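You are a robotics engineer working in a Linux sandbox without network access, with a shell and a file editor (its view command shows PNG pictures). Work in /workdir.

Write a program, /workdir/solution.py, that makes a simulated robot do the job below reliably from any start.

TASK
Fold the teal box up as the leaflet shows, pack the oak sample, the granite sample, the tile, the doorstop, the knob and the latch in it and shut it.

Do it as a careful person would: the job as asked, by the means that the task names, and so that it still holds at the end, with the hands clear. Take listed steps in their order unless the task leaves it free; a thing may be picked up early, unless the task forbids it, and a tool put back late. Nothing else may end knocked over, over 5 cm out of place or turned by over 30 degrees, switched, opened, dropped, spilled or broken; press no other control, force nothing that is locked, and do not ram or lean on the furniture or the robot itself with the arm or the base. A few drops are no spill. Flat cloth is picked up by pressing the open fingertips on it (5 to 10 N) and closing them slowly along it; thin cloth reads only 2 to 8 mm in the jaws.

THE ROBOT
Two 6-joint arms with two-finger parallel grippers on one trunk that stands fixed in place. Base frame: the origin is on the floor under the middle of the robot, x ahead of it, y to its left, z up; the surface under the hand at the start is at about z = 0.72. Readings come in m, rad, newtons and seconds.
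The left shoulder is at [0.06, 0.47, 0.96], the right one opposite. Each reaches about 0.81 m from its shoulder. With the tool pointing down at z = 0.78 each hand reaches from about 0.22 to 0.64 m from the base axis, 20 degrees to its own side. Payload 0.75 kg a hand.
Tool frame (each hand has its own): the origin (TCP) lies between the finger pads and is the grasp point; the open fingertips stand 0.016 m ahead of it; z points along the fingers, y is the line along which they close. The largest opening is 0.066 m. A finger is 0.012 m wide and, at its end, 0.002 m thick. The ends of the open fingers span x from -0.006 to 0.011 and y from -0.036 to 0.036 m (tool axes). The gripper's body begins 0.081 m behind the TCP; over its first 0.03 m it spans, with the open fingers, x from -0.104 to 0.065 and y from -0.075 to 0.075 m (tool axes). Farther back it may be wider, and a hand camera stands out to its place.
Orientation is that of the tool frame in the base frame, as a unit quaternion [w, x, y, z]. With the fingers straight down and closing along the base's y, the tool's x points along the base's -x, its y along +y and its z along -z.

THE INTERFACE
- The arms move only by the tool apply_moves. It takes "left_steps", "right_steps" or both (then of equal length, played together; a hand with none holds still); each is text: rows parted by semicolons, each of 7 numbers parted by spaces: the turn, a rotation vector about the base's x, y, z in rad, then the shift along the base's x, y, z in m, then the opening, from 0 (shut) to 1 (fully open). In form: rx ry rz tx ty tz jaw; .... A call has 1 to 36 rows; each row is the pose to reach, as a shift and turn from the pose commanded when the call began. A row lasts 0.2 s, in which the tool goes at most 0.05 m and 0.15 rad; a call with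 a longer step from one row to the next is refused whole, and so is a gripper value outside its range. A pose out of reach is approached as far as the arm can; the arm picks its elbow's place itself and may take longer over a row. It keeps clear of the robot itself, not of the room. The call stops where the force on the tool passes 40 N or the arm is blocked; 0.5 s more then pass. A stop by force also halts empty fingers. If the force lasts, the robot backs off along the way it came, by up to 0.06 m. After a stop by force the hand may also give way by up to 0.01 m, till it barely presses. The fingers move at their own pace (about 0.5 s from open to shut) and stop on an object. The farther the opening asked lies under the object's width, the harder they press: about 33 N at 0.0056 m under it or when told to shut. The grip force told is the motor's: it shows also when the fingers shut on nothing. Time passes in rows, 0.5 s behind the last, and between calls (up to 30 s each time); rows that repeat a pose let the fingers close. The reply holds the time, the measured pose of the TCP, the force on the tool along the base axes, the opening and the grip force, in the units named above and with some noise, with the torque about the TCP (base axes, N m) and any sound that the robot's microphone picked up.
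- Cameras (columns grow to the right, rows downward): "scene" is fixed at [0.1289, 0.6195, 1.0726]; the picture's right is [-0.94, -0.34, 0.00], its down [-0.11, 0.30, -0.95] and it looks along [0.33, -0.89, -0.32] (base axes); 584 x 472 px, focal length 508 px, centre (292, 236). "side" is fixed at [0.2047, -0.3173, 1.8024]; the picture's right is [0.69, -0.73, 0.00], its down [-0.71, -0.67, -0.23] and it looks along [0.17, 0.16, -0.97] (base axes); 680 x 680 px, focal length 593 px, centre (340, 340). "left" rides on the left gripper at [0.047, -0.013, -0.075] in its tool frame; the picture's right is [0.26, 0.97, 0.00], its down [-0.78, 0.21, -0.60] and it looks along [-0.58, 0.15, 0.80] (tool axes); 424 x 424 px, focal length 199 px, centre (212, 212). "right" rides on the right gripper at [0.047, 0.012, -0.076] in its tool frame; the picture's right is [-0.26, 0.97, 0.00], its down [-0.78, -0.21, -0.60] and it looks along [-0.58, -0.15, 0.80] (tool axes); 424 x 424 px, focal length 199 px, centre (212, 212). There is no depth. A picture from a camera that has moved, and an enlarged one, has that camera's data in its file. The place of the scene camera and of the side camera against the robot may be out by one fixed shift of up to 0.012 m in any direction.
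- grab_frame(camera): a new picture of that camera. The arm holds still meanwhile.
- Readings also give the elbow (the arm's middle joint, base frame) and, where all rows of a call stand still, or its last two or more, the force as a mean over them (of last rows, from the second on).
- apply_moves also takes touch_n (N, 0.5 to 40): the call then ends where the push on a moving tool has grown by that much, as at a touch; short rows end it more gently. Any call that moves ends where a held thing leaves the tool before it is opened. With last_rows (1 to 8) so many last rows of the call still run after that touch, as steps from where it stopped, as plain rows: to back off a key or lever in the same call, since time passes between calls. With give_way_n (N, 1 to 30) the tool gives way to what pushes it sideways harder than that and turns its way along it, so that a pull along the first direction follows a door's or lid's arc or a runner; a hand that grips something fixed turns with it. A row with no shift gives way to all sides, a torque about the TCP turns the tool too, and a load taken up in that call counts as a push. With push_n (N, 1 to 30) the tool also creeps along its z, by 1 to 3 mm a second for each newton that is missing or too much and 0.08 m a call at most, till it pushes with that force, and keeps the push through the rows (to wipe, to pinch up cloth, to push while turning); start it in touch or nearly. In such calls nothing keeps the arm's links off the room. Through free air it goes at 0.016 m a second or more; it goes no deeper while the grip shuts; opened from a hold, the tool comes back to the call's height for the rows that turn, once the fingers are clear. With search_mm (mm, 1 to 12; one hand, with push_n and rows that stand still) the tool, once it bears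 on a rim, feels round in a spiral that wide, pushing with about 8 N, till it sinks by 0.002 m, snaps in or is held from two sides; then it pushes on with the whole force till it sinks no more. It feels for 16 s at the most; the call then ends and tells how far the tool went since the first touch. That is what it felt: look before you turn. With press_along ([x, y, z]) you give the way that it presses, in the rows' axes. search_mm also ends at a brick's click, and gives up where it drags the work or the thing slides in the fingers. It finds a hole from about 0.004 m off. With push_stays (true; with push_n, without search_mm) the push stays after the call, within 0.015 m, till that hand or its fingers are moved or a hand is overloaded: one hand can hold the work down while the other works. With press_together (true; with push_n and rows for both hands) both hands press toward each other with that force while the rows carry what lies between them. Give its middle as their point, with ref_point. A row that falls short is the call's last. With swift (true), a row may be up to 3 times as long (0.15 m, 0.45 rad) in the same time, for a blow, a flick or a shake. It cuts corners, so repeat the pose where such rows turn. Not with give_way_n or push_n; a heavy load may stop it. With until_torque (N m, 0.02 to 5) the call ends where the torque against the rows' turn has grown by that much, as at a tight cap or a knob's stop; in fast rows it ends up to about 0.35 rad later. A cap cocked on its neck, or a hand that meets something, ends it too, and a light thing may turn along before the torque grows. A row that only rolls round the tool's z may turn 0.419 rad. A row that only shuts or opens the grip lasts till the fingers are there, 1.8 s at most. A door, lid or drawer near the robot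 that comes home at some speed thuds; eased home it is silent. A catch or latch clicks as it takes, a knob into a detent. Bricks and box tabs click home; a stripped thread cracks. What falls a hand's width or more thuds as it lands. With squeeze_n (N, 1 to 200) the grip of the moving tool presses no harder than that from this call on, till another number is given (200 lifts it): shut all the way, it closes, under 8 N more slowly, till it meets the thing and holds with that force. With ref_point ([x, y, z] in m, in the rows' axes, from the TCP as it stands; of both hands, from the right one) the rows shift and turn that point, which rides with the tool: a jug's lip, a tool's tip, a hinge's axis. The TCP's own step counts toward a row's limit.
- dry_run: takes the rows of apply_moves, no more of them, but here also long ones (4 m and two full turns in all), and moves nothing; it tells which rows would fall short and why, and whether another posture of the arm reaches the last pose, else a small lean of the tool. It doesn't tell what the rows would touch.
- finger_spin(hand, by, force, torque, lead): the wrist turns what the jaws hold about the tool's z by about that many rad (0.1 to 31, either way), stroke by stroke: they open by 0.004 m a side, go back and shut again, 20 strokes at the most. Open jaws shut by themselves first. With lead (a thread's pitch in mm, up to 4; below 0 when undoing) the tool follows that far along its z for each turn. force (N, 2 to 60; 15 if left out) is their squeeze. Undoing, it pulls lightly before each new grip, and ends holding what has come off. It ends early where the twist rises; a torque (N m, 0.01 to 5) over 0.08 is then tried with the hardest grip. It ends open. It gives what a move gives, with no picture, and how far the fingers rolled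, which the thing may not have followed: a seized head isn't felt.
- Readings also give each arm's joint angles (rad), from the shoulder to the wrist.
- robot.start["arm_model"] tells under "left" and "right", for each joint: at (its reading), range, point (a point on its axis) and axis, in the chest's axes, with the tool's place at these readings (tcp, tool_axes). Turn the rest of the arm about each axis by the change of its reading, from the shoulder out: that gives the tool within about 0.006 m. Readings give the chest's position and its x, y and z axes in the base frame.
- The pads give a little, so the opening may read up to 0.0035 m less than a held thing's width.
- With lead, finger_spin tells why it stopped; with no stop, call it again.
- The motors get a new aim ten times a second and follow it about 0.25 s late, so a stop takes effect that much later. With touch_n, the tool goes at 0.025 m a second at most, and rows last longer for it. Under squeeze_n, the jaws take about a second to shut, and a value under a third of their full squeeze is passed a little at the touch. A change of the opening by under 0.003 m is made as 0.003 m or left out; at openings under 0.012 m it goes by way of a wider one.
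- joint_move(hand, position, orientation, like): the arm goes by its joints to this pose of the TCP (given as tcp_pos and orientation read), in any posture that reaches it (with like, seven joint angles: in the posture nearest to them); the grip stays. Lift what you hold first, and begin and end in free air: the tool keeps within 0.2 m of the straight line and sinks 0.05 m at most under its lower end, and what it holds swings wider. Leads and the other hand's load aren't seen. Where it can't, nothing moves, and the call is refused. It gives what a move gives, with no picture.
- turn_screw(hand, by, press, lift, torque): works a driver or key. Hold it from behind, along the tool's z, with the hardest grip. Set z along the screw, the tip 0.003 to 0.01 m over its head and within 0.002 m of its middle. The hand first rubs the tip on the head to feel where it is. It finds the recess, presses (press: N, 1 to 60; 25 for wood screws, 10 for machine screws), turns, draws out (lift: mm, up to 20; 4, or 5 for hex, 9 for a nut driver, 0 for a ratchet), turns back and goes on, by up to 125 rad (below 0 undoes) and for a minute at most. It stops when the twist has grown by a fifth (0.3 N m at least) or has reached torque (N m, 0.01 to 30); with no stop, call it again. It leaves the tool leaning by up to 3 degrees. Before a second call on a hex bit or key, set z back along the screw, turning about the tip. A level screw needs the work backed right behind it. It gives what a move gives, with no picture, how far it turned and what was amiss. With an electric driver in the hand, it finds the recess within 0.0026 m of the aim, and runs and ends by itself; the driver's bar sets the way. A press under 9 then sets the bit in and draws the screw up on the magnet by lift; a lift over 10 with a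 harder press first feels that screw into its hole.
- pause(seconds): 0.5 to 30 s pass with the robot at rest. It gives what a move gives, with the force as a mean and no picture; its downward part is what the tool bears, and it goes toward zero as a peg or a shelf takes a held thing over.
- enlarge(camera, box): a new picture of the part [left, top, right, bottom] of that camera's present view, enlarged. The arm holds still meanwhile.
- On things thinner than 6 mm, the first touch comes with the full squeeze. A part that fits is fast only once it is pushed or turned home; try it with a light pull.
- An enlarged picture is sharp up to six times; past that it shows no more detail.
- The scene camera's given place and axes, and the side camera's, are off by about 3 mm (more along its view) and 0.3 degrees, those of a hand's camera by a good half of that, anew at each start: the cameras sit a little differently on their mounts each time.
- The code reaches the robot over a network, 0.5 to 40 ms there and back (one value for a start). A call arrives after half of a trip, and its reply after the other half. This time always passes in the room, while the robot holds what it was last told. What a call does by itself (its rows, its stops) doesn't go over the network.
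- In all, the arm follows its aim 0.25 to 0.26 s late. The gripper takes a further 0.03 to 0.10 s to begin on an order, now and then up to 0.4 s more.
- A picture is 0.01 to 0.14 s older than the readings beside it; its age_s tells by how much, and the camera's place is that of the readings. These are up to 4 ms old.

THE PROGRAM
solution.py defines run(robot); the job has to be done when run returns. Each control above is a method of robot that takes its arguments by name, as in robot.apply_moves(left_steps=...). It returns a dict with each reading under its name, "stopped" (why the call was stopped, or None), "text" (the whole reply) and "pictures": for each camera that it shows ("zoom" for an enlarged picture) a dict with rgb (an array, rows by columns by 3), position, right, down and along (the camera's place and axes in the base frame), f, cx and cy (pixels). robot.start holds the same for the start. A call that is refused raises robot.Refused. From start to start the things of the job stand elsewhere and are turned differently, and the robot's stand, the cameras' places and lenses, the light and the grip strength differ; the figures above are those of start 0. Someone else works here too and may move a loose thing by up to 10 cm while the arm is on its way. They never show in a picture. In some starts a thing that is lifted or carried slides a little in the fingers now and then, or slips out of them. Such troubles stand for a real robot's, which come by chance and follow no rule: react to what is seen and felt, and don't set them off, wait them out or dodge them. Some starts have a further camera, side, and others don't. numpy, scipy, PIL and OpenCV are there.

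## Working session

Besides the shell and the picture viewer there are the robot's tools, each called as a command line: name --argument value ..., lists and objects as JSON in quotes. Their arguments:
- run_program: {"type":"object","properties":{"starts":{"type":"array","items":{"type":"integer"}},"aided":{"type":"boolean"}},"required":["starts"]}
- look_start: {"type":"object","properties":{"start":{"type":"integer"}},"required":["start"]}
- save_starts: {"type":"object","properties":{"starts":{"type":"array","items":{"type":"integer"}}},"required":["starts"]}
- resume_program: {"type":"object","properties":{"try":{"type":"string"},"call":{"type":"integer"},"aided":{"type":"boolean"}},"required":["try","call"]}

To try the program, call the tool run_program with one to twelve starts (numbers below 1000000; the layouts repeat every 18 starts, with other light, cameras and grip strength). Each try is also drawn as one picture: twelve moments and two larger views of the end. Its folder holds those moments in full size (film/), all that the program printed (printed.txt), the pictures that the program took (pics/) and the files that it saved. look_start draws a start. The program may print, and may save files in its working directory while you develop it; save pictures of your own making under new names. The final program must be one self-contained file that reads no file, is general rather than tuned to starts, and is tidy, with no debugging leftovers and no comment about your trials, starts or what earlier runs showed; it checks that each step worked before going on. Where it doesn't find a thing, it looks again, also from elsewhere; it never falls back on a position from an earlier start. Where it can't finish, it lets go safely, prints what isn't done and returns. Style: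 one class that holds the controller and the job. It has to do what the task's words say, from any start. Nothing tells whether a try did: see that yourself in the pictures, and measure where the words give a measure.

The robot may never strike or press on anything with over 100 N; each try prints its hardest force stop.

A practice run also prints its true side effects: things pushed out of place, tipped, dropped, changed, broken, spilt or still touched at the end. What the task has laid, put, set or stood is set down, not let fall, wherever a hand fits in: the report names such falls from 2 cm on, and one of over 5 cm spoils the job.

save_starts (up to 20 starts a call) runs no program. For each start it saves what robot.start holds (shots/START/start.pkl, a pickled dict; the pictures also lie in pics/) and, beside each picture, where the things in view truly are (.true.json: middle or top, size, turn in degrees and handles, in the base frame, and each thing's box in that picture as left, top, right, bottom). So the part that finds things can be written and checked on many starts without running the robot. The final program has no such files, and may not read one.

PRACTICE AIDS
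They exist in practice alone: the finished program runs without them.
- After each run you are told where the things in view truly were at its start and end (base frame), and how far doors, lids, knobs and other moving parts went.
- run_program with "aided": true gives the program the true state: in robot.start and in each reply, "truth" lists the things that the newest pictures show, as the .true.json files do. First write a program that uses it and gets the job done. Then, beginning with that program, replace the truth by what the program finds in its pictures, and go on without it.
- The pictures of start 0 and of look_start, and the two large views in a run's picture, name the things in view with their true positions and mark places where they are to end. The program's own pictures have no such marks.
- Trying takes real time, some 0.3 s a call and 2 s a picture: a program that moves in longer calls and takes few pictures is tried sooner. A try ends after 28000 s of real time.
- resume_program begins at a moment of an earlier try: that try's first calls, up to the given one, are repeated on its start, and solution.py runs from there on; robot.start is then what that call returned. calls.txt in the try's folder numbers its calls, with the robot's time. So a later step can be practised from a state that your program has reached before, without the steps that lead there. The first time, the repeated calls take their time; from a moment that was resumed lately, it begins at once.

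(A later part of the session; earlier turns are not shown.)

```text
truly, at the end (base frame, m): teal box middle [0.38, -0.102, 0.721], turned -166.0 degrees; oak sample middle [0.347, -0.169, 0.732], turned -77.0 degrees; teal box inside top [0.381, -0.103, 0.723], turned -166.0 degrees; granite sample middle [0.419, -0.045, 0.732], turned 103.0 degrees; tile middle [0.325, -0.069, 0.732], turned -77.0 degrees; doorstop middle [0.449, -0.15, 0.734], turned 87.0 degrees; knob middle [0.432, -0.103, 0.734], turned -2.0 degrees; latch middle [0.383, -0.111, 0.733], turned 103.0 degrees; teal box right back ear middle [0.336, -0.214, 0.746], turned to 89.5 degrees (shut 90.0, open 0.0); teal box back wall middle [0.404, -0.201, 0.746], turned to 88.8 degrees (shut 90.0, open 0.0); teal box left back ear middle [0.471, -0.181, 0.746], turned to 89.5 degrees (shut 90.0, open 0.0); teal box right lid wing middle [0.291, -0.127, 0.748], turned to 89.1 degrees (shut 90.0, open 0.0); teal box right side middle [0.286, -0.124, 0.746], turned to 89.5 degrees (shut 90.0, open 0.0); teal box lid middle [0.382, -0.108, 0.767], turned to 93.2 degrees (shut 90.0, open 0.0)
truly, parts that move: teal box right front ear turns from 90 (shut) to 0 (open) degrees: -0 at the start, -5.6 to 156.7 on the way, 89.6 at the end; teal box right side turns from 90 (shut) to 0 (open) degrees: 0 at the start, -0.3 to 138.3 on the way, 89.5 at the end; teal box front wall turns from 90 (shut) to 0 (open) degrees: -0 at the start, -0.5 to 90.9 on the way, 89.4 at the end; teal box wall top turns from 90 (shut) to 0 (open) degrees: -0 at the start, -0.2 to 103.1 on the way, 89.5 at the end; teal box inner wall turns from 90 (shut) to 0 (open) degrees: 0 at the start, 0 to 109.5 on the way, 89.7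 at the end; teal box right back ear turns from 90 (shut) to 0 (open) degrees: 0 at the start, -6.1 to 158.6 on the way, 89.5 at the end; teal box left front ear turns from 90 (shut) to 0 (open) degrees: -0 at the start, -6.8 to 158.8 on the way, 89.6 at the end; teal box back wall turns from 90 (shut) to 0 (open) degrees: -0 at the start, -0.7 to 88.8 on the way, 88.8 at the end
The box is folded, packed and shut.

start 209: the program ran to its end; ended at 1462 s after 747 calls; force stops 0; side effects: none; picture: runs/115_start209/film.png
truly, at the start (base frame, m): teal box middle [0.365, -0.251, 0.721], turned 151.0 degrees; oak sample middle [0.39, 0.074, 0.729], turned 87.0 degrees; teal box inside top [0.364, -0.253, 0.723], turned 151.0 degrees; granite sample middle [0.578, -0.038, 0.729], turned -91.0 degrees; tile middle [0.417, 0.19, 0.729], turned -106.0 degrees; doorstop middle [0.28, 0.011, 0.731], turned 17.0 degrees; knob middle [0.53, 0.16, 0.731], turned 85.0 degrees; latch middle [0.268, 0.098, 0.73], turned 92.0 degrees; teal box front wall middle [0.426, -0.14, 0.721], turned to -0.0 degrees (shut 90.0, open 0.0); teal box right side middle [0.259, -0.193, 0.721], turned to 0.0 degrees (shut 90.0, open 0.0); teal box wall top middle [0.439, -0.116, 0.721], turned to -0.0 degrees (shut 90.0, open 0.0); teal box right front ear middle [0.32, -0.081, 0.721], turned to -0.0 degrees (shut 90.0, open 0.0); teal box left side middle [0.472, -0.309, 0.721], turned to 0.0 degrees (shut 90.0, open 0.0); teal box back wall middle [0.305, -0.362, 0.721], turned to -0.0 degrees (shut 90.0, open 0.0); teal box inner wall middle [0.452, -0.092, 0.721], turned to 0.0 degrees (shut 90.0, open 0.0); teal box left front ear middle [0.532, -0.197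, 0.721], turned to -0.0 degrees (shut 90.0, open 0.0)
truly, at the end (base frame, m): teal box middle [0.346, -0.096, 0.721], turned -172.0 degrees; oak sample middle [0.389, -0.048, 0.732], turned 98.0 degrees; teal box inside top [0.346, -0.098, 0.723], turned -172.0 degrees; granite sample middle [0.309, -0.161, 0.732], turned -79.0 degrees; tile middle [0.289, -0.061, 0.732], turned 99.0 degrees; doorstop middle [0.406, -0.149, 0.734], turned 106.0 degrees; knob middle [0.398, -0.104, 0.734], turned 83.0 degrees; latch middle [0.348, -0.093, 0.733], turned -80.0 degrees; teal box right back ear middle [0.292, -0.203, 0.746], turned to 89.8 degrees (shut 90.0, open 0.0); teal box back wall middle [0.36, -0.196, 0.746], turned to 90.3 degrees (shut 90.0, open 0.0); teal box left back ear middle [0.429, -0.183, 0.746], turned to 89.8 degrees (shut 90.0, open 0.0); teal box lid middle [0.346, -0.101, 0.767], turned to 91.7 degrees (shut 90.0, open 0.0); teal box right lid wing middle [0.254, -0.112, 0.748], turned to 88.6 degrees (shut 90.0, open 0.0); teal box right side middle [0.25, -0.11, 0.746], turned to 89.4 degrees (shut 90.0, open 0.0)
truly, parts that move: teal box front wall turns from 90 (shut) to 0 (open) degrees: -0 at the start, -0.7 to 90.6 on the way, 89.4 at the end; teal box right side turns from 90 (shut) to 0 (open) degrees: 0 at the start, -0.1 to 138.7 on the way, 89.4 at the end; teal box wall top turns from 90 (shut) to 0 (open) degrees: -0 at the start, -0.2 to 105 on the way, 88.9 at the end; teal box right front ear turns from 90 (shut) to 0 (open) degrees: -0 at the start, -6.8 to 156.6 on the way, 89.6 at the end; teal box left side turns from 90 (shut) to 0 (open) degrees: 0 at the start, -0.1 to 139 on the way, 89.1 at the end; teal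 box back wall turns from 90 (shut) to 0 (open) degrees: -0 at the start, -0.7 to 90.3 on the way, 90.3 at the end; teal box inner wall turns from 90 (shut) to 0 (open) degrees: 0 at the start, 0 to 108.8 on the way, 90.3 at the end; teal box left front ear turns from 90 (shut) to 0 (open) degrees: -0 at the start, -6.8 to 156.8 on the way, 89.6 at the end
The box is folded, packed and shut.

start 210: the program ran to its end; ended at 1446 s after 742 calls; force stops 0; side effects: none; picture: runs/115_start210/film.png
truly, at the start (base frame, m): teal box middle [0.439, -0.276, 0.721], turned 171.0 degrees; oak sample middle [0.517, -0.016, 0.729], turned 8.0 degrees; teal box inside top [0.439, -0.278, 0.723], turned 171.0 degrees; granite sample middle [0.381, 0.088, 0.729], turned 100.0 degrees; tile middle [0.59, 0.135, 0.729], turned 67.0 degrees; doorstop middle [0.272, 0.023, 0.731], turned -35.0 degrees; knob middle [0.4, 0.257, 0.731], turned 57.0 degrees; latch middle [0.299, 0.173, 0.73], turned 3.0 degrees; teal box right front ear middle [0.34, -0.131, 0.721], turned to -0.0 degrees (shut 90.0, open 0.0); teal box right side middle [0.32, -0.257, 0.721], turned to 0.0 degrees (shut 90.0, open 0.0); teal box front wall middle [0.46, -0.152, 0.721], turned to -0.0 degrees (shut 90.0, open 0.0); teal box wall top middle [0.464, -0.124, 0.721], turned to -0.0 degrees (shut 90.0, open 0.0); teal box inner wall middle [0.469, -0.097, 0.721], turned to 0.0 degrees (shut 90.0, open 0.0); teal box right back ear middle [0.3, -0.381, 0.721], turned to 0.0 degrees (shut 90.0, open 0.0); teal box left front ear middle [0.579, -0.17, 0.721], turned to -0.0 degrees (shut 90.0, open 0.0); teal box back wall middle [0.419, -0.401, 0.721], turned to -0.0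 degrees (shut 90.0, open 0.0)
truly, at the end (base frame, m): teal box middle [0.348, -0.092, 0.721], turned -155.0 degrees; oak sample middle [0.374, -0.03, 0.732], turned 116.0 degrees; teal box inside top [0.348, -0.093, 0.723], turned -155.0 degrees; granite sample middle [0.28, -0.072, 0.732], turned -65.0 degrees; tile middle [0.328, -0.163, 0.732], turned 106.0 degrees; doorstop middle [0.42, -0.123, 0.734], turned 112.0 degrees; knob middle [0.397, -0.077, 0.734], turned -154.0 degrees; latch middle [0.348, -0.097, 0.733], turned 116.0 degrees; teal box right back ear middle [0.326, -0.21, 0.746], turned to 89.7 degrees (shut 90.0, open 0.0); teal box back wall middle [0.39, -0.184, 0.746], turned to 89.7 degrees (shut 90.0, open 0.0); teal box right lid wing middle [0.265, -0.133, 0.748], turned to 88.3 degrees (shut 90.0, open 0.0); teal box right side middle [0.26, -0.132, 0.746], turned to 89.4 degrees (shut 90.0, open 0.0); teal box lid middle [0.35, -0.096, 0.767], turned to 92.2 degrees (shut 90.0, open 0.0); teal box left back ear middle [0.452, -0.152, 0.746], turned to 89.7 degrees (shut 90.0, open 0.0)
truly, parts that move: teal box right front ear turns from 90 (shut) to 0 (open) degrees: -0 at the start, -4.8 to 157.2 on the way, 89.6 at the end; teal box right side turns from 90 (shut) to 0 (open) degrees: 0 at the start, -0.5 to 137.7 on the way, 89.4 at the end; teal box front wall turns from 90 (shut) to 0 (open) degrees: -0 at the start, -1.2 to 90.6 on the way, 89.4 at the end; teal box wall top turns from 90 (shut) to 0 (open) degrees: -0 at the start, -0.2 to 103.9 on the way, 89.5 at the end; teal box inner wall turns from 90 (shut) to 0 (open) degrees: 0 at the start, 0 to 110.1 on the way, 89.7 at the end; teal box right back ear turns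 from 90 (shut) to 0 (open) degrees: 0 at the start, -4.9 to 157.4 on the way, 89.7 at the end; teal box left front ear turns from 90 (shut) to 0 (open) degrees: -0 at the start, -8.2 to 158.6 on the way, 89.6 at the end; teal box back wall turns from 90 (shut) to 0 (open) degrees: -0 at the start, -0.7 to 89.7 on the way, 89.7 at the end
The box is folded, packed and shut.

start 211: the program ran to its end; ended at 1443 s after 734 calls; force stops 0; side effects: none; picture: runs/115_start211/film.png
truly, at the start (base frame, m): teal box middle [0.326, -0.139, 0.721], turned 173.0 degrees; oak sample middle [0.314, 0.246, 0.729], turned -37.0 degrees; teal box inside top [0.326, -0.141, 0.723], turned 173.0 degrees; granite sample middle [0.413, 0.164, 0.729], turned 97.0 degrees; tile middle [0.571, 0.258, 0.729], turned 13.0 degrees; doorstop middle [0.332, 0.104, 0.731], turned -41.0 degrees; knob middle [0.638, 0.171, 0.731], turned -11.0 degrees; latch middle [0.508, 0.18, 0.73], turned -174.0 degrees; teal box front wall middle [0.341, -0.014, 0.721], turned to -0.0 degrees (shut 90.0, open 0.0); teal box wall top middle [0.344, 0.014, 0.721], turned to -0.0 degrees (shut 90.0, open 0.0); teal box inner wall middle [0.347, 0.041, 0.721], turned to 0.0 degrees (shut 90.0, open 0.0); teal box left front ear middle [0.461, -0.027, 0.721], turned to -0.0 degrees (shut 90.0, open 0.0); teal box right front ear middle [0.221, 0.001, 0.721], turned to -0.0 degrees (shut 90.0, open 0.0); teal box left side middle [0.446, -0.154, 0.721], turned to 0.0 degrees (shut 90.0, open 0.0); teal box right side middle [0.206, -0.125, 0.721], turned to 0.0 degrees (shut 90.0, open 0.0); teal box back wall middle [0.311, -0.265, 0.721], turned to -0.0 degrees (shut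 90.0, open 0.0)
truly, at the end (base frame, m): teal box middle [0.345, -0.101, 0.721], turned -171.0 degrees; oak sample middle [0.306, -0.163, 0.732], turned 97.0 degrees; teal box inside top [0.345, -0.103, 0.723], turned -171.0 degrees; granite sample middle [0.388, -0.056, 0.732], turned 100.0 degrees; tile middle [0.287, -0.067, 0.732], turned -82.0 degrees; doorstop middle [0.406, -0.154, 0.734], turned -172.0 degrees; knob middle [0.4, -0.107, 0.734], turned -50.0 degrees; latch middle [0.348, -0.112, 0.733], turned 98.0 degrees; teal box right back ear middle [0.291, -0.209, 0.746], turned to 89.4 degrees (shut 90.0, open 0.0); teal box back wall middle [0.36, -0.202, 0.746], turned to 87.3 degrees (shut 90.0, open 0.0); teal box left back ear middle [0.428, -0.188, 0.746], turned to 89.4 degrees (shut 90.0, open 0.0); teal box lid middle [0.346, -0.108, 0.773], turned to 91.5 degrees (shut 90.0, open 0.0); teal box right lid wing middle [0.254, -0.118, 0.753], turned to 89.2 degrees (shut 90.0, open 0.0); teal box right side middle [0.249, -0.116, 0.746], turned to 89.4 degrees (shut 90.0, open 0.0)
truly, parts that move: teal box front wall turns from 90 (shut) to 0 (open) degrees: -0 at the start, -2 to 90.5 on the way, 89.4 at the end; teal box wall top turns from 90 (shut) to 0 (open) degrees: -0 at the start, -0.2 to 101.1 on the way, 90.1 at the end; teal box inner wall turns from 90 (shut) to 0 (open) degrees: 0 at the start, 0 to 108.8 on the way, 89.1 at the end; teal box left front ear turns from 90 (shut) to 0 (open) degrees: -0 at the start, -7.7 to 158 on the way, 89.6 at the end; teal box right front ear turns from 90 (shut) to 0 (open) degrees: -0 at the start, -6.8 to 157.4 on the way, 89.6 at the end; teal box left side turns from 90 (shut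) to 0 (open) degrees: 0 at the start, -0.1 to 139.7 on the way, 89.2 at the end; teal box right side turns from 90 (shut) to 0 (open) degrees: 0 at the start, -0.3 to 139.1 on the way, 89.4 at the end; teal box back wall turns from 90 (shut) to 0 (open) degrees: -0 at the start, -1 to 87.3 on the way, 87.3 at the end
tip ear did not work: the ear slid out from between the fingers
The box is folded, packed and shut.

start 212: the program ran to its end; ended at 1380 s after 698 calls; force stops 0; side effects: none; picture: runs/115_start212/film.png
truly, at the start (base frame, m): teal box middle [0.434, -0.181, 0.721], turned 165.0 degrees; oak sample middle [0.413, 0.267, 0.729], turned -163.0 degrees; teal box inside top [0.433, -0.183, 0.723], turned 165.0 degrees; granite sample middle [0.392, 0.109, 0.729], turned -40.0 degrees; tile middle [0.658, 0.203, 0.729], turned -133.0 degrees; doorstop middle [0.255, 0.069, 0.731], turned -8.0 degrees; knob middle [0.419, 0.196, 0.731], turned -73.0 degrees; latch middle [0.272, 0.233, 0.73], turned 16.0 degrees; teal box right side middle [0.316, -0.15, 0.721], turned to 0.0 degrees (shut 90.0, open 0.0); teal box right front ear middle [0.349, -0.027, 0.721], turned to -0.0 degrees (shut 90.0, open 0.0); teal box front wall middle [0.466, -0.059, 0.721], turned to -0.0 degrees (shut 90.0, open 0.0); teal box wall top middle [0.473, -0.032, 0.721], turned to -0.0 degrees (shut 90.0, open 0.0); teal box right back ear middle [0.285, -0.272, 0.721], turned to 0.0 degrees (shut 90.0, open 0.0); teal box inner wall middle [0.48, -0.005, 0.721], turned to 0.0 degrees (shut 90.0, open 0.0); teal box back wall middle [0.402, -0.303, 0.721], turned to -0.0 degrees (shut 90.0, open 0.0); teal box left side middle [0.551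, -0.212, 0.721], turned to 0.0 degrees (shut 90.0, open 0.0)
truly, at the end (base frame, m): teal box middle [0.34, -0.098, 0.721], turned -173.0 degrees; oak sample middle [0.383, -0.047, 0.732], turned 96.0 degrees; teal box inside top [0.34, -0.1, 0.723], turned -173.0 degrees; granite sample middle [0.285, -0.058, 0.732], turned -83.0 degrees; tile middle [0.302, -0.159, 0.732], turned 97.0 degrees; doorstop middle [0.394, -0.153, 0.734], turned 90.0 degrees; knob middle [0.395, -0.109, 0.734], turned 24.0 degrees; latch middle [0.341, -0.104, 0.733], turned 96.0 degrees; teal box right back ear middle [0.283, -0.204, 0.746], turned to 89.4 degrees (shut 90.0, open 0.0); teal box back wall middle [0.352, -0.2, 0.746], turned to 87.4 degrees (shut 90.0, open 0.0); teal box left back ear middle [0.42, -0.188, 0.746], turned to 89.4 degrees (shut 90.0, open 0.0); teal box lid middle [0.341, -0.105, 0.771], turned to 92.2 degrees (shut 90.0, open 0.0); teal box right lid wing middle [0.249, -0.112, 0.752], turned to 88.6 degrees (shut 90.0, open 0.0); teal box right side middle [0.244, -0.109, 0.746], turned to 89.4 degrees (shut 90.0, open 0.0)
truly, parts that move: teal box right side turns from 90 (shut) to 0 (open) degrees: 0 at the start, -0.2 to 138.3 on the way, 89.4 at the end; teal box right front ear turns from 90 (shut) to 0 (open) degrees: -0 at the start, -5.7 to 158.7 on the way, 89.6 at the end; teal box front wall turns from 90 (shut) to 0 (open) degrees: -0 at the start, -1.6 to 90.8 on the way, 89.4 at the end; teal box wall top turns from 90 (shut) to 0 (open) degrees: -0 at the start, -0.2 to 101.7 on the way, 89.5 at the end; teal box right back ear turns from 90 (shut) to 0 (open) degrees: 0 at the start, -6.2 to 158.9 on the way, 89.4 at the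 end; teal box inner wall turns from 90 (shut) to 0 (open) degrees: 0 at the start, 0 to 109.3 on the way, 89.6 at the end; teal box back wall turns from 90 (shut) to 0 (open) degrees: -0 at the start, -0.8 to 87.4 on the way, 87.4 at the end; teal box left side turns from 90 (shut) to 0 (open) degrees: 0 at the start, -0.1 to 139.3 on the way, 89.1 at the end
The box is folded, packed and shut.

start 213: the program ran to its end; ended at 1495 s after 757 calls; force stops 0; side effects: none; picture: runs/115_start213/film.png
truly, at the start (base frame, m): teal box middle [0.31, -0.242, 0.721], turned 179.0 degrees; oak sample middle [0.21, 0.167, 0.729], turned 132.0 degrees; teal box inside top [0.31, -0.243, 0.723], turned 179.0 degrees; granite sample middle [0.458, 0.076, 0.729], turned -84.0 degrees; tile middle [0.44, -0.022, 0.729], turned -170.0 degrees; doorstop middle [0.232, 0.008, 0.731], turned -86.0 degrees; knob middle [0.569, 0.003, 0.731], turned -165.0 degrees; latch middle [0.503, -0.203, 0.73], turned 68.0 degrees; teal box front wall middle [0.312, -0.116, 0.721], turned to -0.0 degrees (shut 90.0, open 0.0); teal box wall top middle [0.313, -0.088, 0.721], turned to -0.0 degrees (shut 90.0, open 0.0); teal box inner wall middle [0.314, -0.06, 0.721], turned to 0.0 degrees (shut 90.0, open 0.0); teal box left front ear middle [0.434, -0.117, 0.721], turned to -0.0 degrees (shut 90.0, open 0.0); teal box right front ear middle [0.192, -0.112, 0.721], turned to -0.0 degrees (shut 90.0, open 0.0); teal box left side middle [0.431, -0.244, 0.721], turned to 0.0 degrees (shut 90.0, open 0.0); teal box right side middle [0.189, -0.239, 0.721], turned to 0.0 degrees (shut 90.0, open 0.0); teal box back wall middle [0.307, -0.368, 0.721], turned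 to -0.0 degrees (shut 90.0, open 0.0)
truly, at the end (base frame, m): teal box middle [0.373, -0.123, 0.721], turned -171.0 degrees; oak sample middle [0.414, -0.074, 0.732], turned -77.0 degrees; teal box inside top [0.373, -0.125, 0.723], turned -171.0 degrees; granite sample middle [0.329, -0.187, 0.732], turned -81.0 degrees; tile middle [0.317, -0.09, 0.732], turned 100.0 degrees; doorstop middle [0.437, -0.179, 0.734], turned 43.0 degrees; knob middle [0.426, -0.13, 0.734], turned -123.0 degrees; latch middle [0.376, -0.137, 0.733], turned 100.0 degrees; teal box right back ear middle [0.32, -0.231, 0.746], turned to 89.6 degrees (shut 90.0, open 0.0); teal box back wall middle [0.388, -0.223, 0.746], turned to 89.9 degrees (shut 90.0, open 0.0); teal box left back ear middle [0.456, -0.209, 0.746], turned to 89.6 degrees (shut 90.0, open 0.0); teal box right lid wing middle [0.282, -0.14, 0.748], turned to 89.0 degrees (shut 90.0, open 0.0); teal box lid middle [0.373, -0.128, 0.767], turned to 92.1 degrees (shut 90.0, open 0.0); teal box right side middle [0.277, -0.138, 0.746], turned to 89.4 degrees (shut 90.0, open 0.0)
truly, parts that move: teal box front wall turns from 90 (shut) to 0 (open) degrees: -0 at the start, -4 to 90.9 on the way, 89.4 at the end; teal box wall top turns from 90 (shut) to 0 (open) degrees: -0 at the start, -0.1 to 102 on the way, 87.9 at the end; teal box inner wall turns from 90 (shut) to 0 (open) degrees: 0 at the start, 0 to 108.9 on the way, 91.3 at the end; teal box left front ear turns from 90 (shut) to 0 (open) degrees: -0 at the start, -9.7 to 158.9 on the way, 89.6 at the end; teal box right front ear turns from 90 (shut) to 0 (open) degrees: -0 at the start, -7.4 to 157.5 on the way, 89.6 at the end; teal box left side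 turns from 90 (shut) to 0 (open) degrees: 0 at the start, -0.1 to 140.1 on the way, 89.1 at the end; teal box right side turns from 90 (shut) to 0 (open) degrees: 0 at the start, -0.2 to 139.5 on the way, 89.4 at the end; teal box back wall turns from 90 (shut) to 0 (open) degrees: -0 at the start, -0.9 to 89.9 on the way, 89.9 at the end
tip ear did not work: the ear slid out from between the fingers
The box is folded, packed and shut.

start 214: the program ran to its end; ended at 1531 s after 794 calls; force stops 1, the hardest at 40 N; side effects: none; picture: runs/115_start214/film.png
truly, at the start (base frame, m): teal box middle [0.396, -0.306, 0.721], turned -173.0 degrees; oak sample middle [0.448, 0.24, 0.729], turned -105.0 degrees; teal box inside top [0.396, -0.308, 0.723], turned -173.0 degrees; granite sample middle [0.538, 0.023, 0.729], turned 152.0 degrees; tile middle [0.602, 0.108, 0.729], turned 159.0 degrees; doorstop middle [0.268, 0.157, 0.731], turned -161.0 degrees; knob middle [0.438, 0.008, 0.731], turned 64.0 degrees; latch middle [0.454, 0.1, 0.73], turned -173.0 degrees; teal box front wall middle [0.382, -0.18, 0.721], turned to -0.0 degrees (shut 90.0, open 0.0); teal box wall top middle [0.379, -0.153, 0.721], turned to -0.0 degrees (shut 90.0, open 0.0); teal box inner wall middle [0.375, -0.126, 0.721], turned to 0.0 degrees (shut 90.0, open 0.0); teal box right front ear middle [0.261, -0.193, 0.721], turned to -0.0 degrees (shut 90.0, open 0.0); teal box right side middle [0.276, -0.32, 0.721], turned to 0.0 degrees (shut 90.0, open 0.0); teal box left front ear middle [0.502, -0.165, 0.721], turned to -0.0 degrees (shut 90.0, open 0.0); teal box left side middle [0.517, -0.292, 0.721], turned to 0.0 degrees (shut 90.0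, open 0.0); teal box back wall middle [0.411, -0.431, 0.721], turned to -0.0 degrees (shut 90.0, open 0.0)
truly, at the end (base frame, m): teal box middle [0.345, -0.105, 0.721], turned -172.0 degrees; oak sample middle [0.388, -0.052, 0.732], turned 98.0 degrees; teal box inside top [0.346, -0.107, 0.723], turned -172.0 degrees; granite sample middle [0.292, -0.062, 0.732], turned 97.0 degrees; tile middle [0.306, -0.169, 0.732], turned 97.0 degrees; doorstop middle [0.408, -0.159, 0.734], turned -31.0 degrees; knob middle [0.395, -0.113, 0.734], turned -109.0 degrees; latch middle [0.349, -0.107, 0.733], turned 99.0 degrees; teal box right back ear middle [0.29, -0.212, 0.746], turned to 89.8 degrees (shut 90.0, open 0.0); teal box back wall middle [0.359, -0.207, 0.746], turned to 87.4 degrees (shut 90.0, open 0.0); teal box left back ear middle [0.427, -0.193, 0.746], turned to 89.8 degrees (shut 90.0, open 0.0); teal box lid middle [0.346, -0.113, 0.771], turned to 92.5 degrees (shut 90.0, open 0.0); teal box right lid wing middle [0.255, -0.122, 0.751], turned to 89.8 degrees (shut 90.0, open 0.0); teal box right side middle [0.249, -0.119, 0.746], turned to 89.5 degrees (shut 90.0, open 0.0)
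truly, parts that move: teal box front wall turns from 90 (shut) to 0 (open) degrees: -0 at the start, -2.5 to 90.5 on the way, 89.4 at the end; teal box wall top turns from 90 (shut) to 0 (open) degrees: -0 at the start, -0.2 to 98.5 on the way, 88.4 at the end; teal box inner wall turns from 90 (shut) to 0 (open) degrees: 0 at the start, 0 to 108.8 on the way, 90.7 at the end; teal box right front ear turns from 90 (shut) to 0 (open) degrees: -0 at the start, -6.5 to 157.6 on the way, 89.6 at the end; teal box right side turns from 90 (shut) to 0 (open) degrees: 0 at the start, -0.1 to 138.6 on the way, 89.5 at the end; teal box left front ear turns from 90 (shut) to 0 (open) degrees: -0 at the start, -10 to 153.9 on the way, 89.6 at the end; teal box left side turns from 90 (shut) to 0 (open) degrees: 0 at the start, -0.1 to 139.9 on the way, 89 at the end; teal box back wall turns from 90 (shut) to 0 (open) degrees: -0 at the start, -0.3 to 87.4 on the way, 87.4 at the end
roll in did not work: stopped in row 2 (left hand): the held thing left the tool; the commanded pose is now the measured one
pack did not work: the left hand holds 0.0 mm
pack did not work: stopped in row 1 (left hand): the held thing left the tool; the commanded pose is now the measured one
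The box is folded, packed and shut.

start 215: the program ran to its end; ended at 1512 s after 782 calls; force stops 0; side effects: none; picture: runs/115_start215/film.png
truly, at the start (base frame, m): teal box middle [0.519, -0.284, 0.721], turned 178.0 degrees; oak sample middle [0.415, -0.027, 0.729], turned 165.0 degrees; teal box inside top [0.519, -0.286, 0.723], turned 178.0 degrees; granite sample middle [0.42, 0.156, 0.729], turned -56.0 degrees; tile middle [0.591, 0.223, 0.729], turned 135.0 degrees; doorstop middle [0.422, 0.05, 0.731], turned 51.0 degrees; knob middle [0.64, 0.118, 0.731], turned 144.0 degrees; latch middle [0.532, 0.132, 0.73], turned -165.0 degrees; teal box right front ear middle [0.403, -0.151, 0.721], turned to -0.0 degrees (shut 90.0, open 0.0); teal box right side middle [0.398, -0.279, 0.721], turned to 0.0 degrees (shut 90.0, open 0.0); teal box wall top middle [0.525, -0.13, 0.721], turned to 0.0 degrees (shut 90.0, open 0.0); teal box front wall middle [0.524, -0.158, 0.721], turned to 0.0 degrees (shut 90.0, open 0.0); teal box inner wall middle [0.526, -0.102, 0.721], turned to 0.0 degrees (shut 90.0, open 0.0); teal box right back ear middle [0.393, -0.404, 0.722], turned to 0.0 degrees (shut 90.0, open 0.0); teal box left front ear middle [0.645, -0.162, 0.722], turned to 0.0 degrees (shut 90.0, open 0.0); teal box back wall middle [0.514, -0.41, 0.721], turned to -0.0 degrees (shut 90.0, open 0.0)
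truly, at the end (base frame, m): teal box middle [0.404, -0.165, 0.721], turned -178.0 degrees; oak sample middle [0.356, -0.22, 0.732], turned -87.0 degrees; teal box inside top [0.404, -0.166, 0.723], turned -178.0 degrees; granite sample middle [0.452, -0.12, 0.732], turned 92.0 degrees; tile middle [0.349, -0.125, 0.732], turned 93.0 degrees; doorstop middle [0.458, -0.216, 0.734], turned 156.0 degrees; knob middle [0.455, -0.175, 0.734], turned 95.0 degrees; latch middle [0.405, -0.176, 0.733], turned 92.0 degrees; teal box right back ear middle [0.338, -0.265, 0.746], turned to 89.8 degrees (shut 90.0, open 0.0); teal box back wall middle [0.407, -0.266, 0.746], turned to 90.3 degrees (shut 90.0, open 0.0); teal box left back ear middle [0.476, -0.261, 0.746], turned to 89.8 degrees (shut 90.0, open 0.0); teal box lid middle [0.404, -0.169, 0.767], turned to 91.6 degrees (shut 90.0, open 0.0); teal box right lid wing middle [0.312, -0.169, 0.748], turned to 89.2 degrees (shut 90.0, open 0.0); teal box right side middle [0.307, -0.167, 0.746], turned to 89.4 degrees (shut 90.0, open 0.0); teal box left lid wing middle [0.496, -0.164, 0.748], turned to 89.2 degrees (shut 90.0, open 0.0); teal box left side middle [0.501, -0.162, 0.746], turned to 89.4 degrees (shut 90.0, open 0.0)
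truly, parts that move: teal box right front ear turns from 90 (shut) to 0 (open) degrees: -0 at the start, -5.4 to 156.7 on the way, 89.6 at the end; teal box right side turns from 90 (shut) to 0 (open) degrees: 0 at the start, -0.4 to 138 on the way, 89.4 at the end; teal box wall top turns from 90 (shut) to 0 (open) degrees: 0 at the start, -0.1 to 102.4 on the way, 88.8 at the end; teal box front wall turns from 90 (shut) to 0 (open) degrees: 0 at the start, -1 to 90.7 on the way, 89.4 at the end; teal box inner wall turns from 90 (shut) to 0 (open) degrees: 0 at the start, 0 to 108.7 on the way, 90.4 at the end; teal box right back ear turns from 90 (shut) to 0 (open) degrees: 0 at the start, -5.4 to 157.4 on the way, 89.8 at the end; teal box left front ear turns from 90 (shut) to 0 (open) degrees: 0 at the start, -6.6 to 158 on the way, 89.6 at the end; teal box back wall turns from 90 (shut) to 0 (open) degrees: -0 at the start, -1.1 to 90.3 on the way, 90.3 at the end
The box is folded, packed and shut.

start 216: the program ran to its end; ended at 1465 s after 743 calls; force stops 0; side effects: none; picture: runs/115_start216/film.png
truly, at the start (base frame, m): teal box middle [0.379, -0.295, 0.721], turned 168.0 degrees; oak sample middle [0.353, 0.124, 0.729], turned -48.0 degrees; teal box inside top [0.378, -0.296, 0.723], turned 168.0 degrees; granite sample middle [0.447, 0.144, 0.729], turned -120.0 degrees; tile middle [0.473, 0.002, 0.729], turned -15.0 degrees; doorstop middle [0.322, -0.051, 0.731], turned 122.0 degrees; knob middle [0.556, -0.05, 0.731], turned 93.0 degrees; latch middle [0.618, 0.115, 0.73], turned -141.0 degrees; teal box front wall middle [0.405, -0.171, 0.721], turned to -0.0 degrees (shut 90.0, open 0.0); teal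 box left side middle [0.497, -0.32, 0.721], turned to 0.0 degrees (shut 90.0, open 0.0); teal box wall top middle [0.411, -0.144, 0.721], turned to -0.0 degrees (shut 90.0, open 0.0); teal box left front ear middle [0.524, -0.196, 0.721], turned to -0.0 degrees (shut 90.0, open 0.0); teal box inner wall middle [0.417, -0.117, 0.721], turned to 0.0 degrees (shut 90.0, open 0.0); teal box right side middle [0.26, -0.269, 0.721], turned to 0.0 degrees (shut 90.0, open 0.0); teal box back wall middle [0.352, -0.418, 0.721], turned to -0.0 degrees (shut 90.0, open 0.0); teal box right front ear middle [0.287, -0.145, 0.721], turned to -0.0 degrees (shut 90.0, open 0.0)
truly, at the end (base frame, m): teal box middle [0.371, -0.1, 0.721], turned -165.0 degrees; oak sample middle [0.406, -0.045, 0.732], turned 104.0 degrees; teal box inside top [0.371, -0.102, 0.723], turned -165.0 degrees; granite sample middle [0.312, -0.071, 0.732], turned -76.0 degrees; tile middle [0.336, -0.165, 0.732], turned -75.0 degrees; doorstop middle [0.439, -0.143, 0.734], turned -123.0 degrees; knob middle [0.421, -0.093, 0.734], turned 112.0 degrees; latch middle [0.374, -0.11, 0.733], turned 105.0 degrees; teal box right back ear middle [0.329, -0.213, 0.746], turned to 89.7 degrees (shut 90.0, open 0.0); teal box back wall middle [0.397, -0.199, 0.746], turned to 87.4 degrees (shut 90.0, open 0.0); teal box right lid wing middle [0.282, -0.127, 0.753], turned to 89.6 degrees (shut 90.0, open 0.0); teal box left back ear middle [0.463, -0.178, 0.746], turned to 89.7 degrees (shut 90.0, open 0.0); teal box right side middle [0.277, -0.125, 0.746], turned to 89.4 degrees (shut 90.0, open 0.0); teal box lid middle [0.372, -0.107, 0.772], turned to 91.8 degrees (shut 90.0, open 0.0)
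truly, parts that move: teal box front wall turns from 90 (shut) to 0 (open) degrees: -0 at the start, -3 to 90.5 on the way, 89.4 at the end; teal box left side turns from 90 (shut) to 0 (open) degrees: 0 at the start, -0.2 to 139.4 on the way, 89.1 at the end; teal box wall top turns from 90 (shut) to 0 (open) degrees: -0 at the start, -0.1 to 98.4 on the way, 89.3 at the end; teal box left front ear turns from 90 (shut) to 0 (open) degrees: -0 at the start, -8.4 to 157.7 on the way, 89.6 at the end; teal box inner wall turns from 90 (shut) to 0 (open) degrees: 0 at the start, 0 to 108.8 on the way, 89.9 at the end; teal box right side turns from 90 (shut) to 0 (open) degrees: 0 at the start, -0.5 to 139.1 on the way, 89.4 at the end; teal box back wall turns from 90 (shut) to 0 (open) degrees: -0 at the start, -0.3 to 87.4 on the way, 87.4 at the end; teal box right front ear turns from 90 (shut) to 0 (open) degrees: -0 at the start, -7.5 to 157.9 on the way, 89.6 at the end
pack did not work: the right hand holds 0.0 mm
The box is folded, packed and shut.
```

```bash
cd /workdir; ls runs/115_start207; cat runs/115_start207/printed.txt; tail -40 runs/115_start207/calls.txt | cut -c1-220; wc -l solution.py; diff solution.py dev/final_g.py && echo same
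```

```text
calls.txt
film
film.png
pics
printed.txt
solution.py
Not done (the box is not to be made out): the box is neither folded up nor shut; not packed: oak sample, granite sample, tile, doorstop, knob, latch.
56 130.1 s apply_moves
57 131.2 s apply_moves
58 131.9 s apply_moves
59 133.0 s apply_moves
60 133.7 s apply_moves
61 135.6 s apply_moves
62 136.3 s apply_moves
63 141.2 s apply_moves
64 144.1 s apply_moves
65 144.2 s grab_frame
66 144.2 s enlarge
67 149.9 s apply_moves
68 150.6 s apply_moves
69 150.6 s grab_frame
70 152.2 s apply_moves
71 152.9 s apply_moves
72 153.6 s apply_moves
73 154.3 s apply_moves
74 155.7 s apply_moves
75 158.2 s apply_moves
76 158.9 s apply_moves
77 162.1 s apply_moves
78 167.6 s pause
79 169.5 s apply_moves
80 170.9 s apply_moves
81 172.6 s apply_moves
82 173.4 s apply_moves
83 176.7 s apply_moves
84 176.7 s grab_frame
85 176.7 s enlarge
86 188.5 s apply_moves
87 190.0 s apply_moves
88 190.0 s grab_frame
89 190.0 s grab_frame
90 200.0 s apply_moves
91 201.9 s apply_moves
92 201.9 s grab_frame
93 202.0 s grab_frame
94 215.7 s apply_moves
95 217.2 s apply_moves
2238 solution.py
same
```

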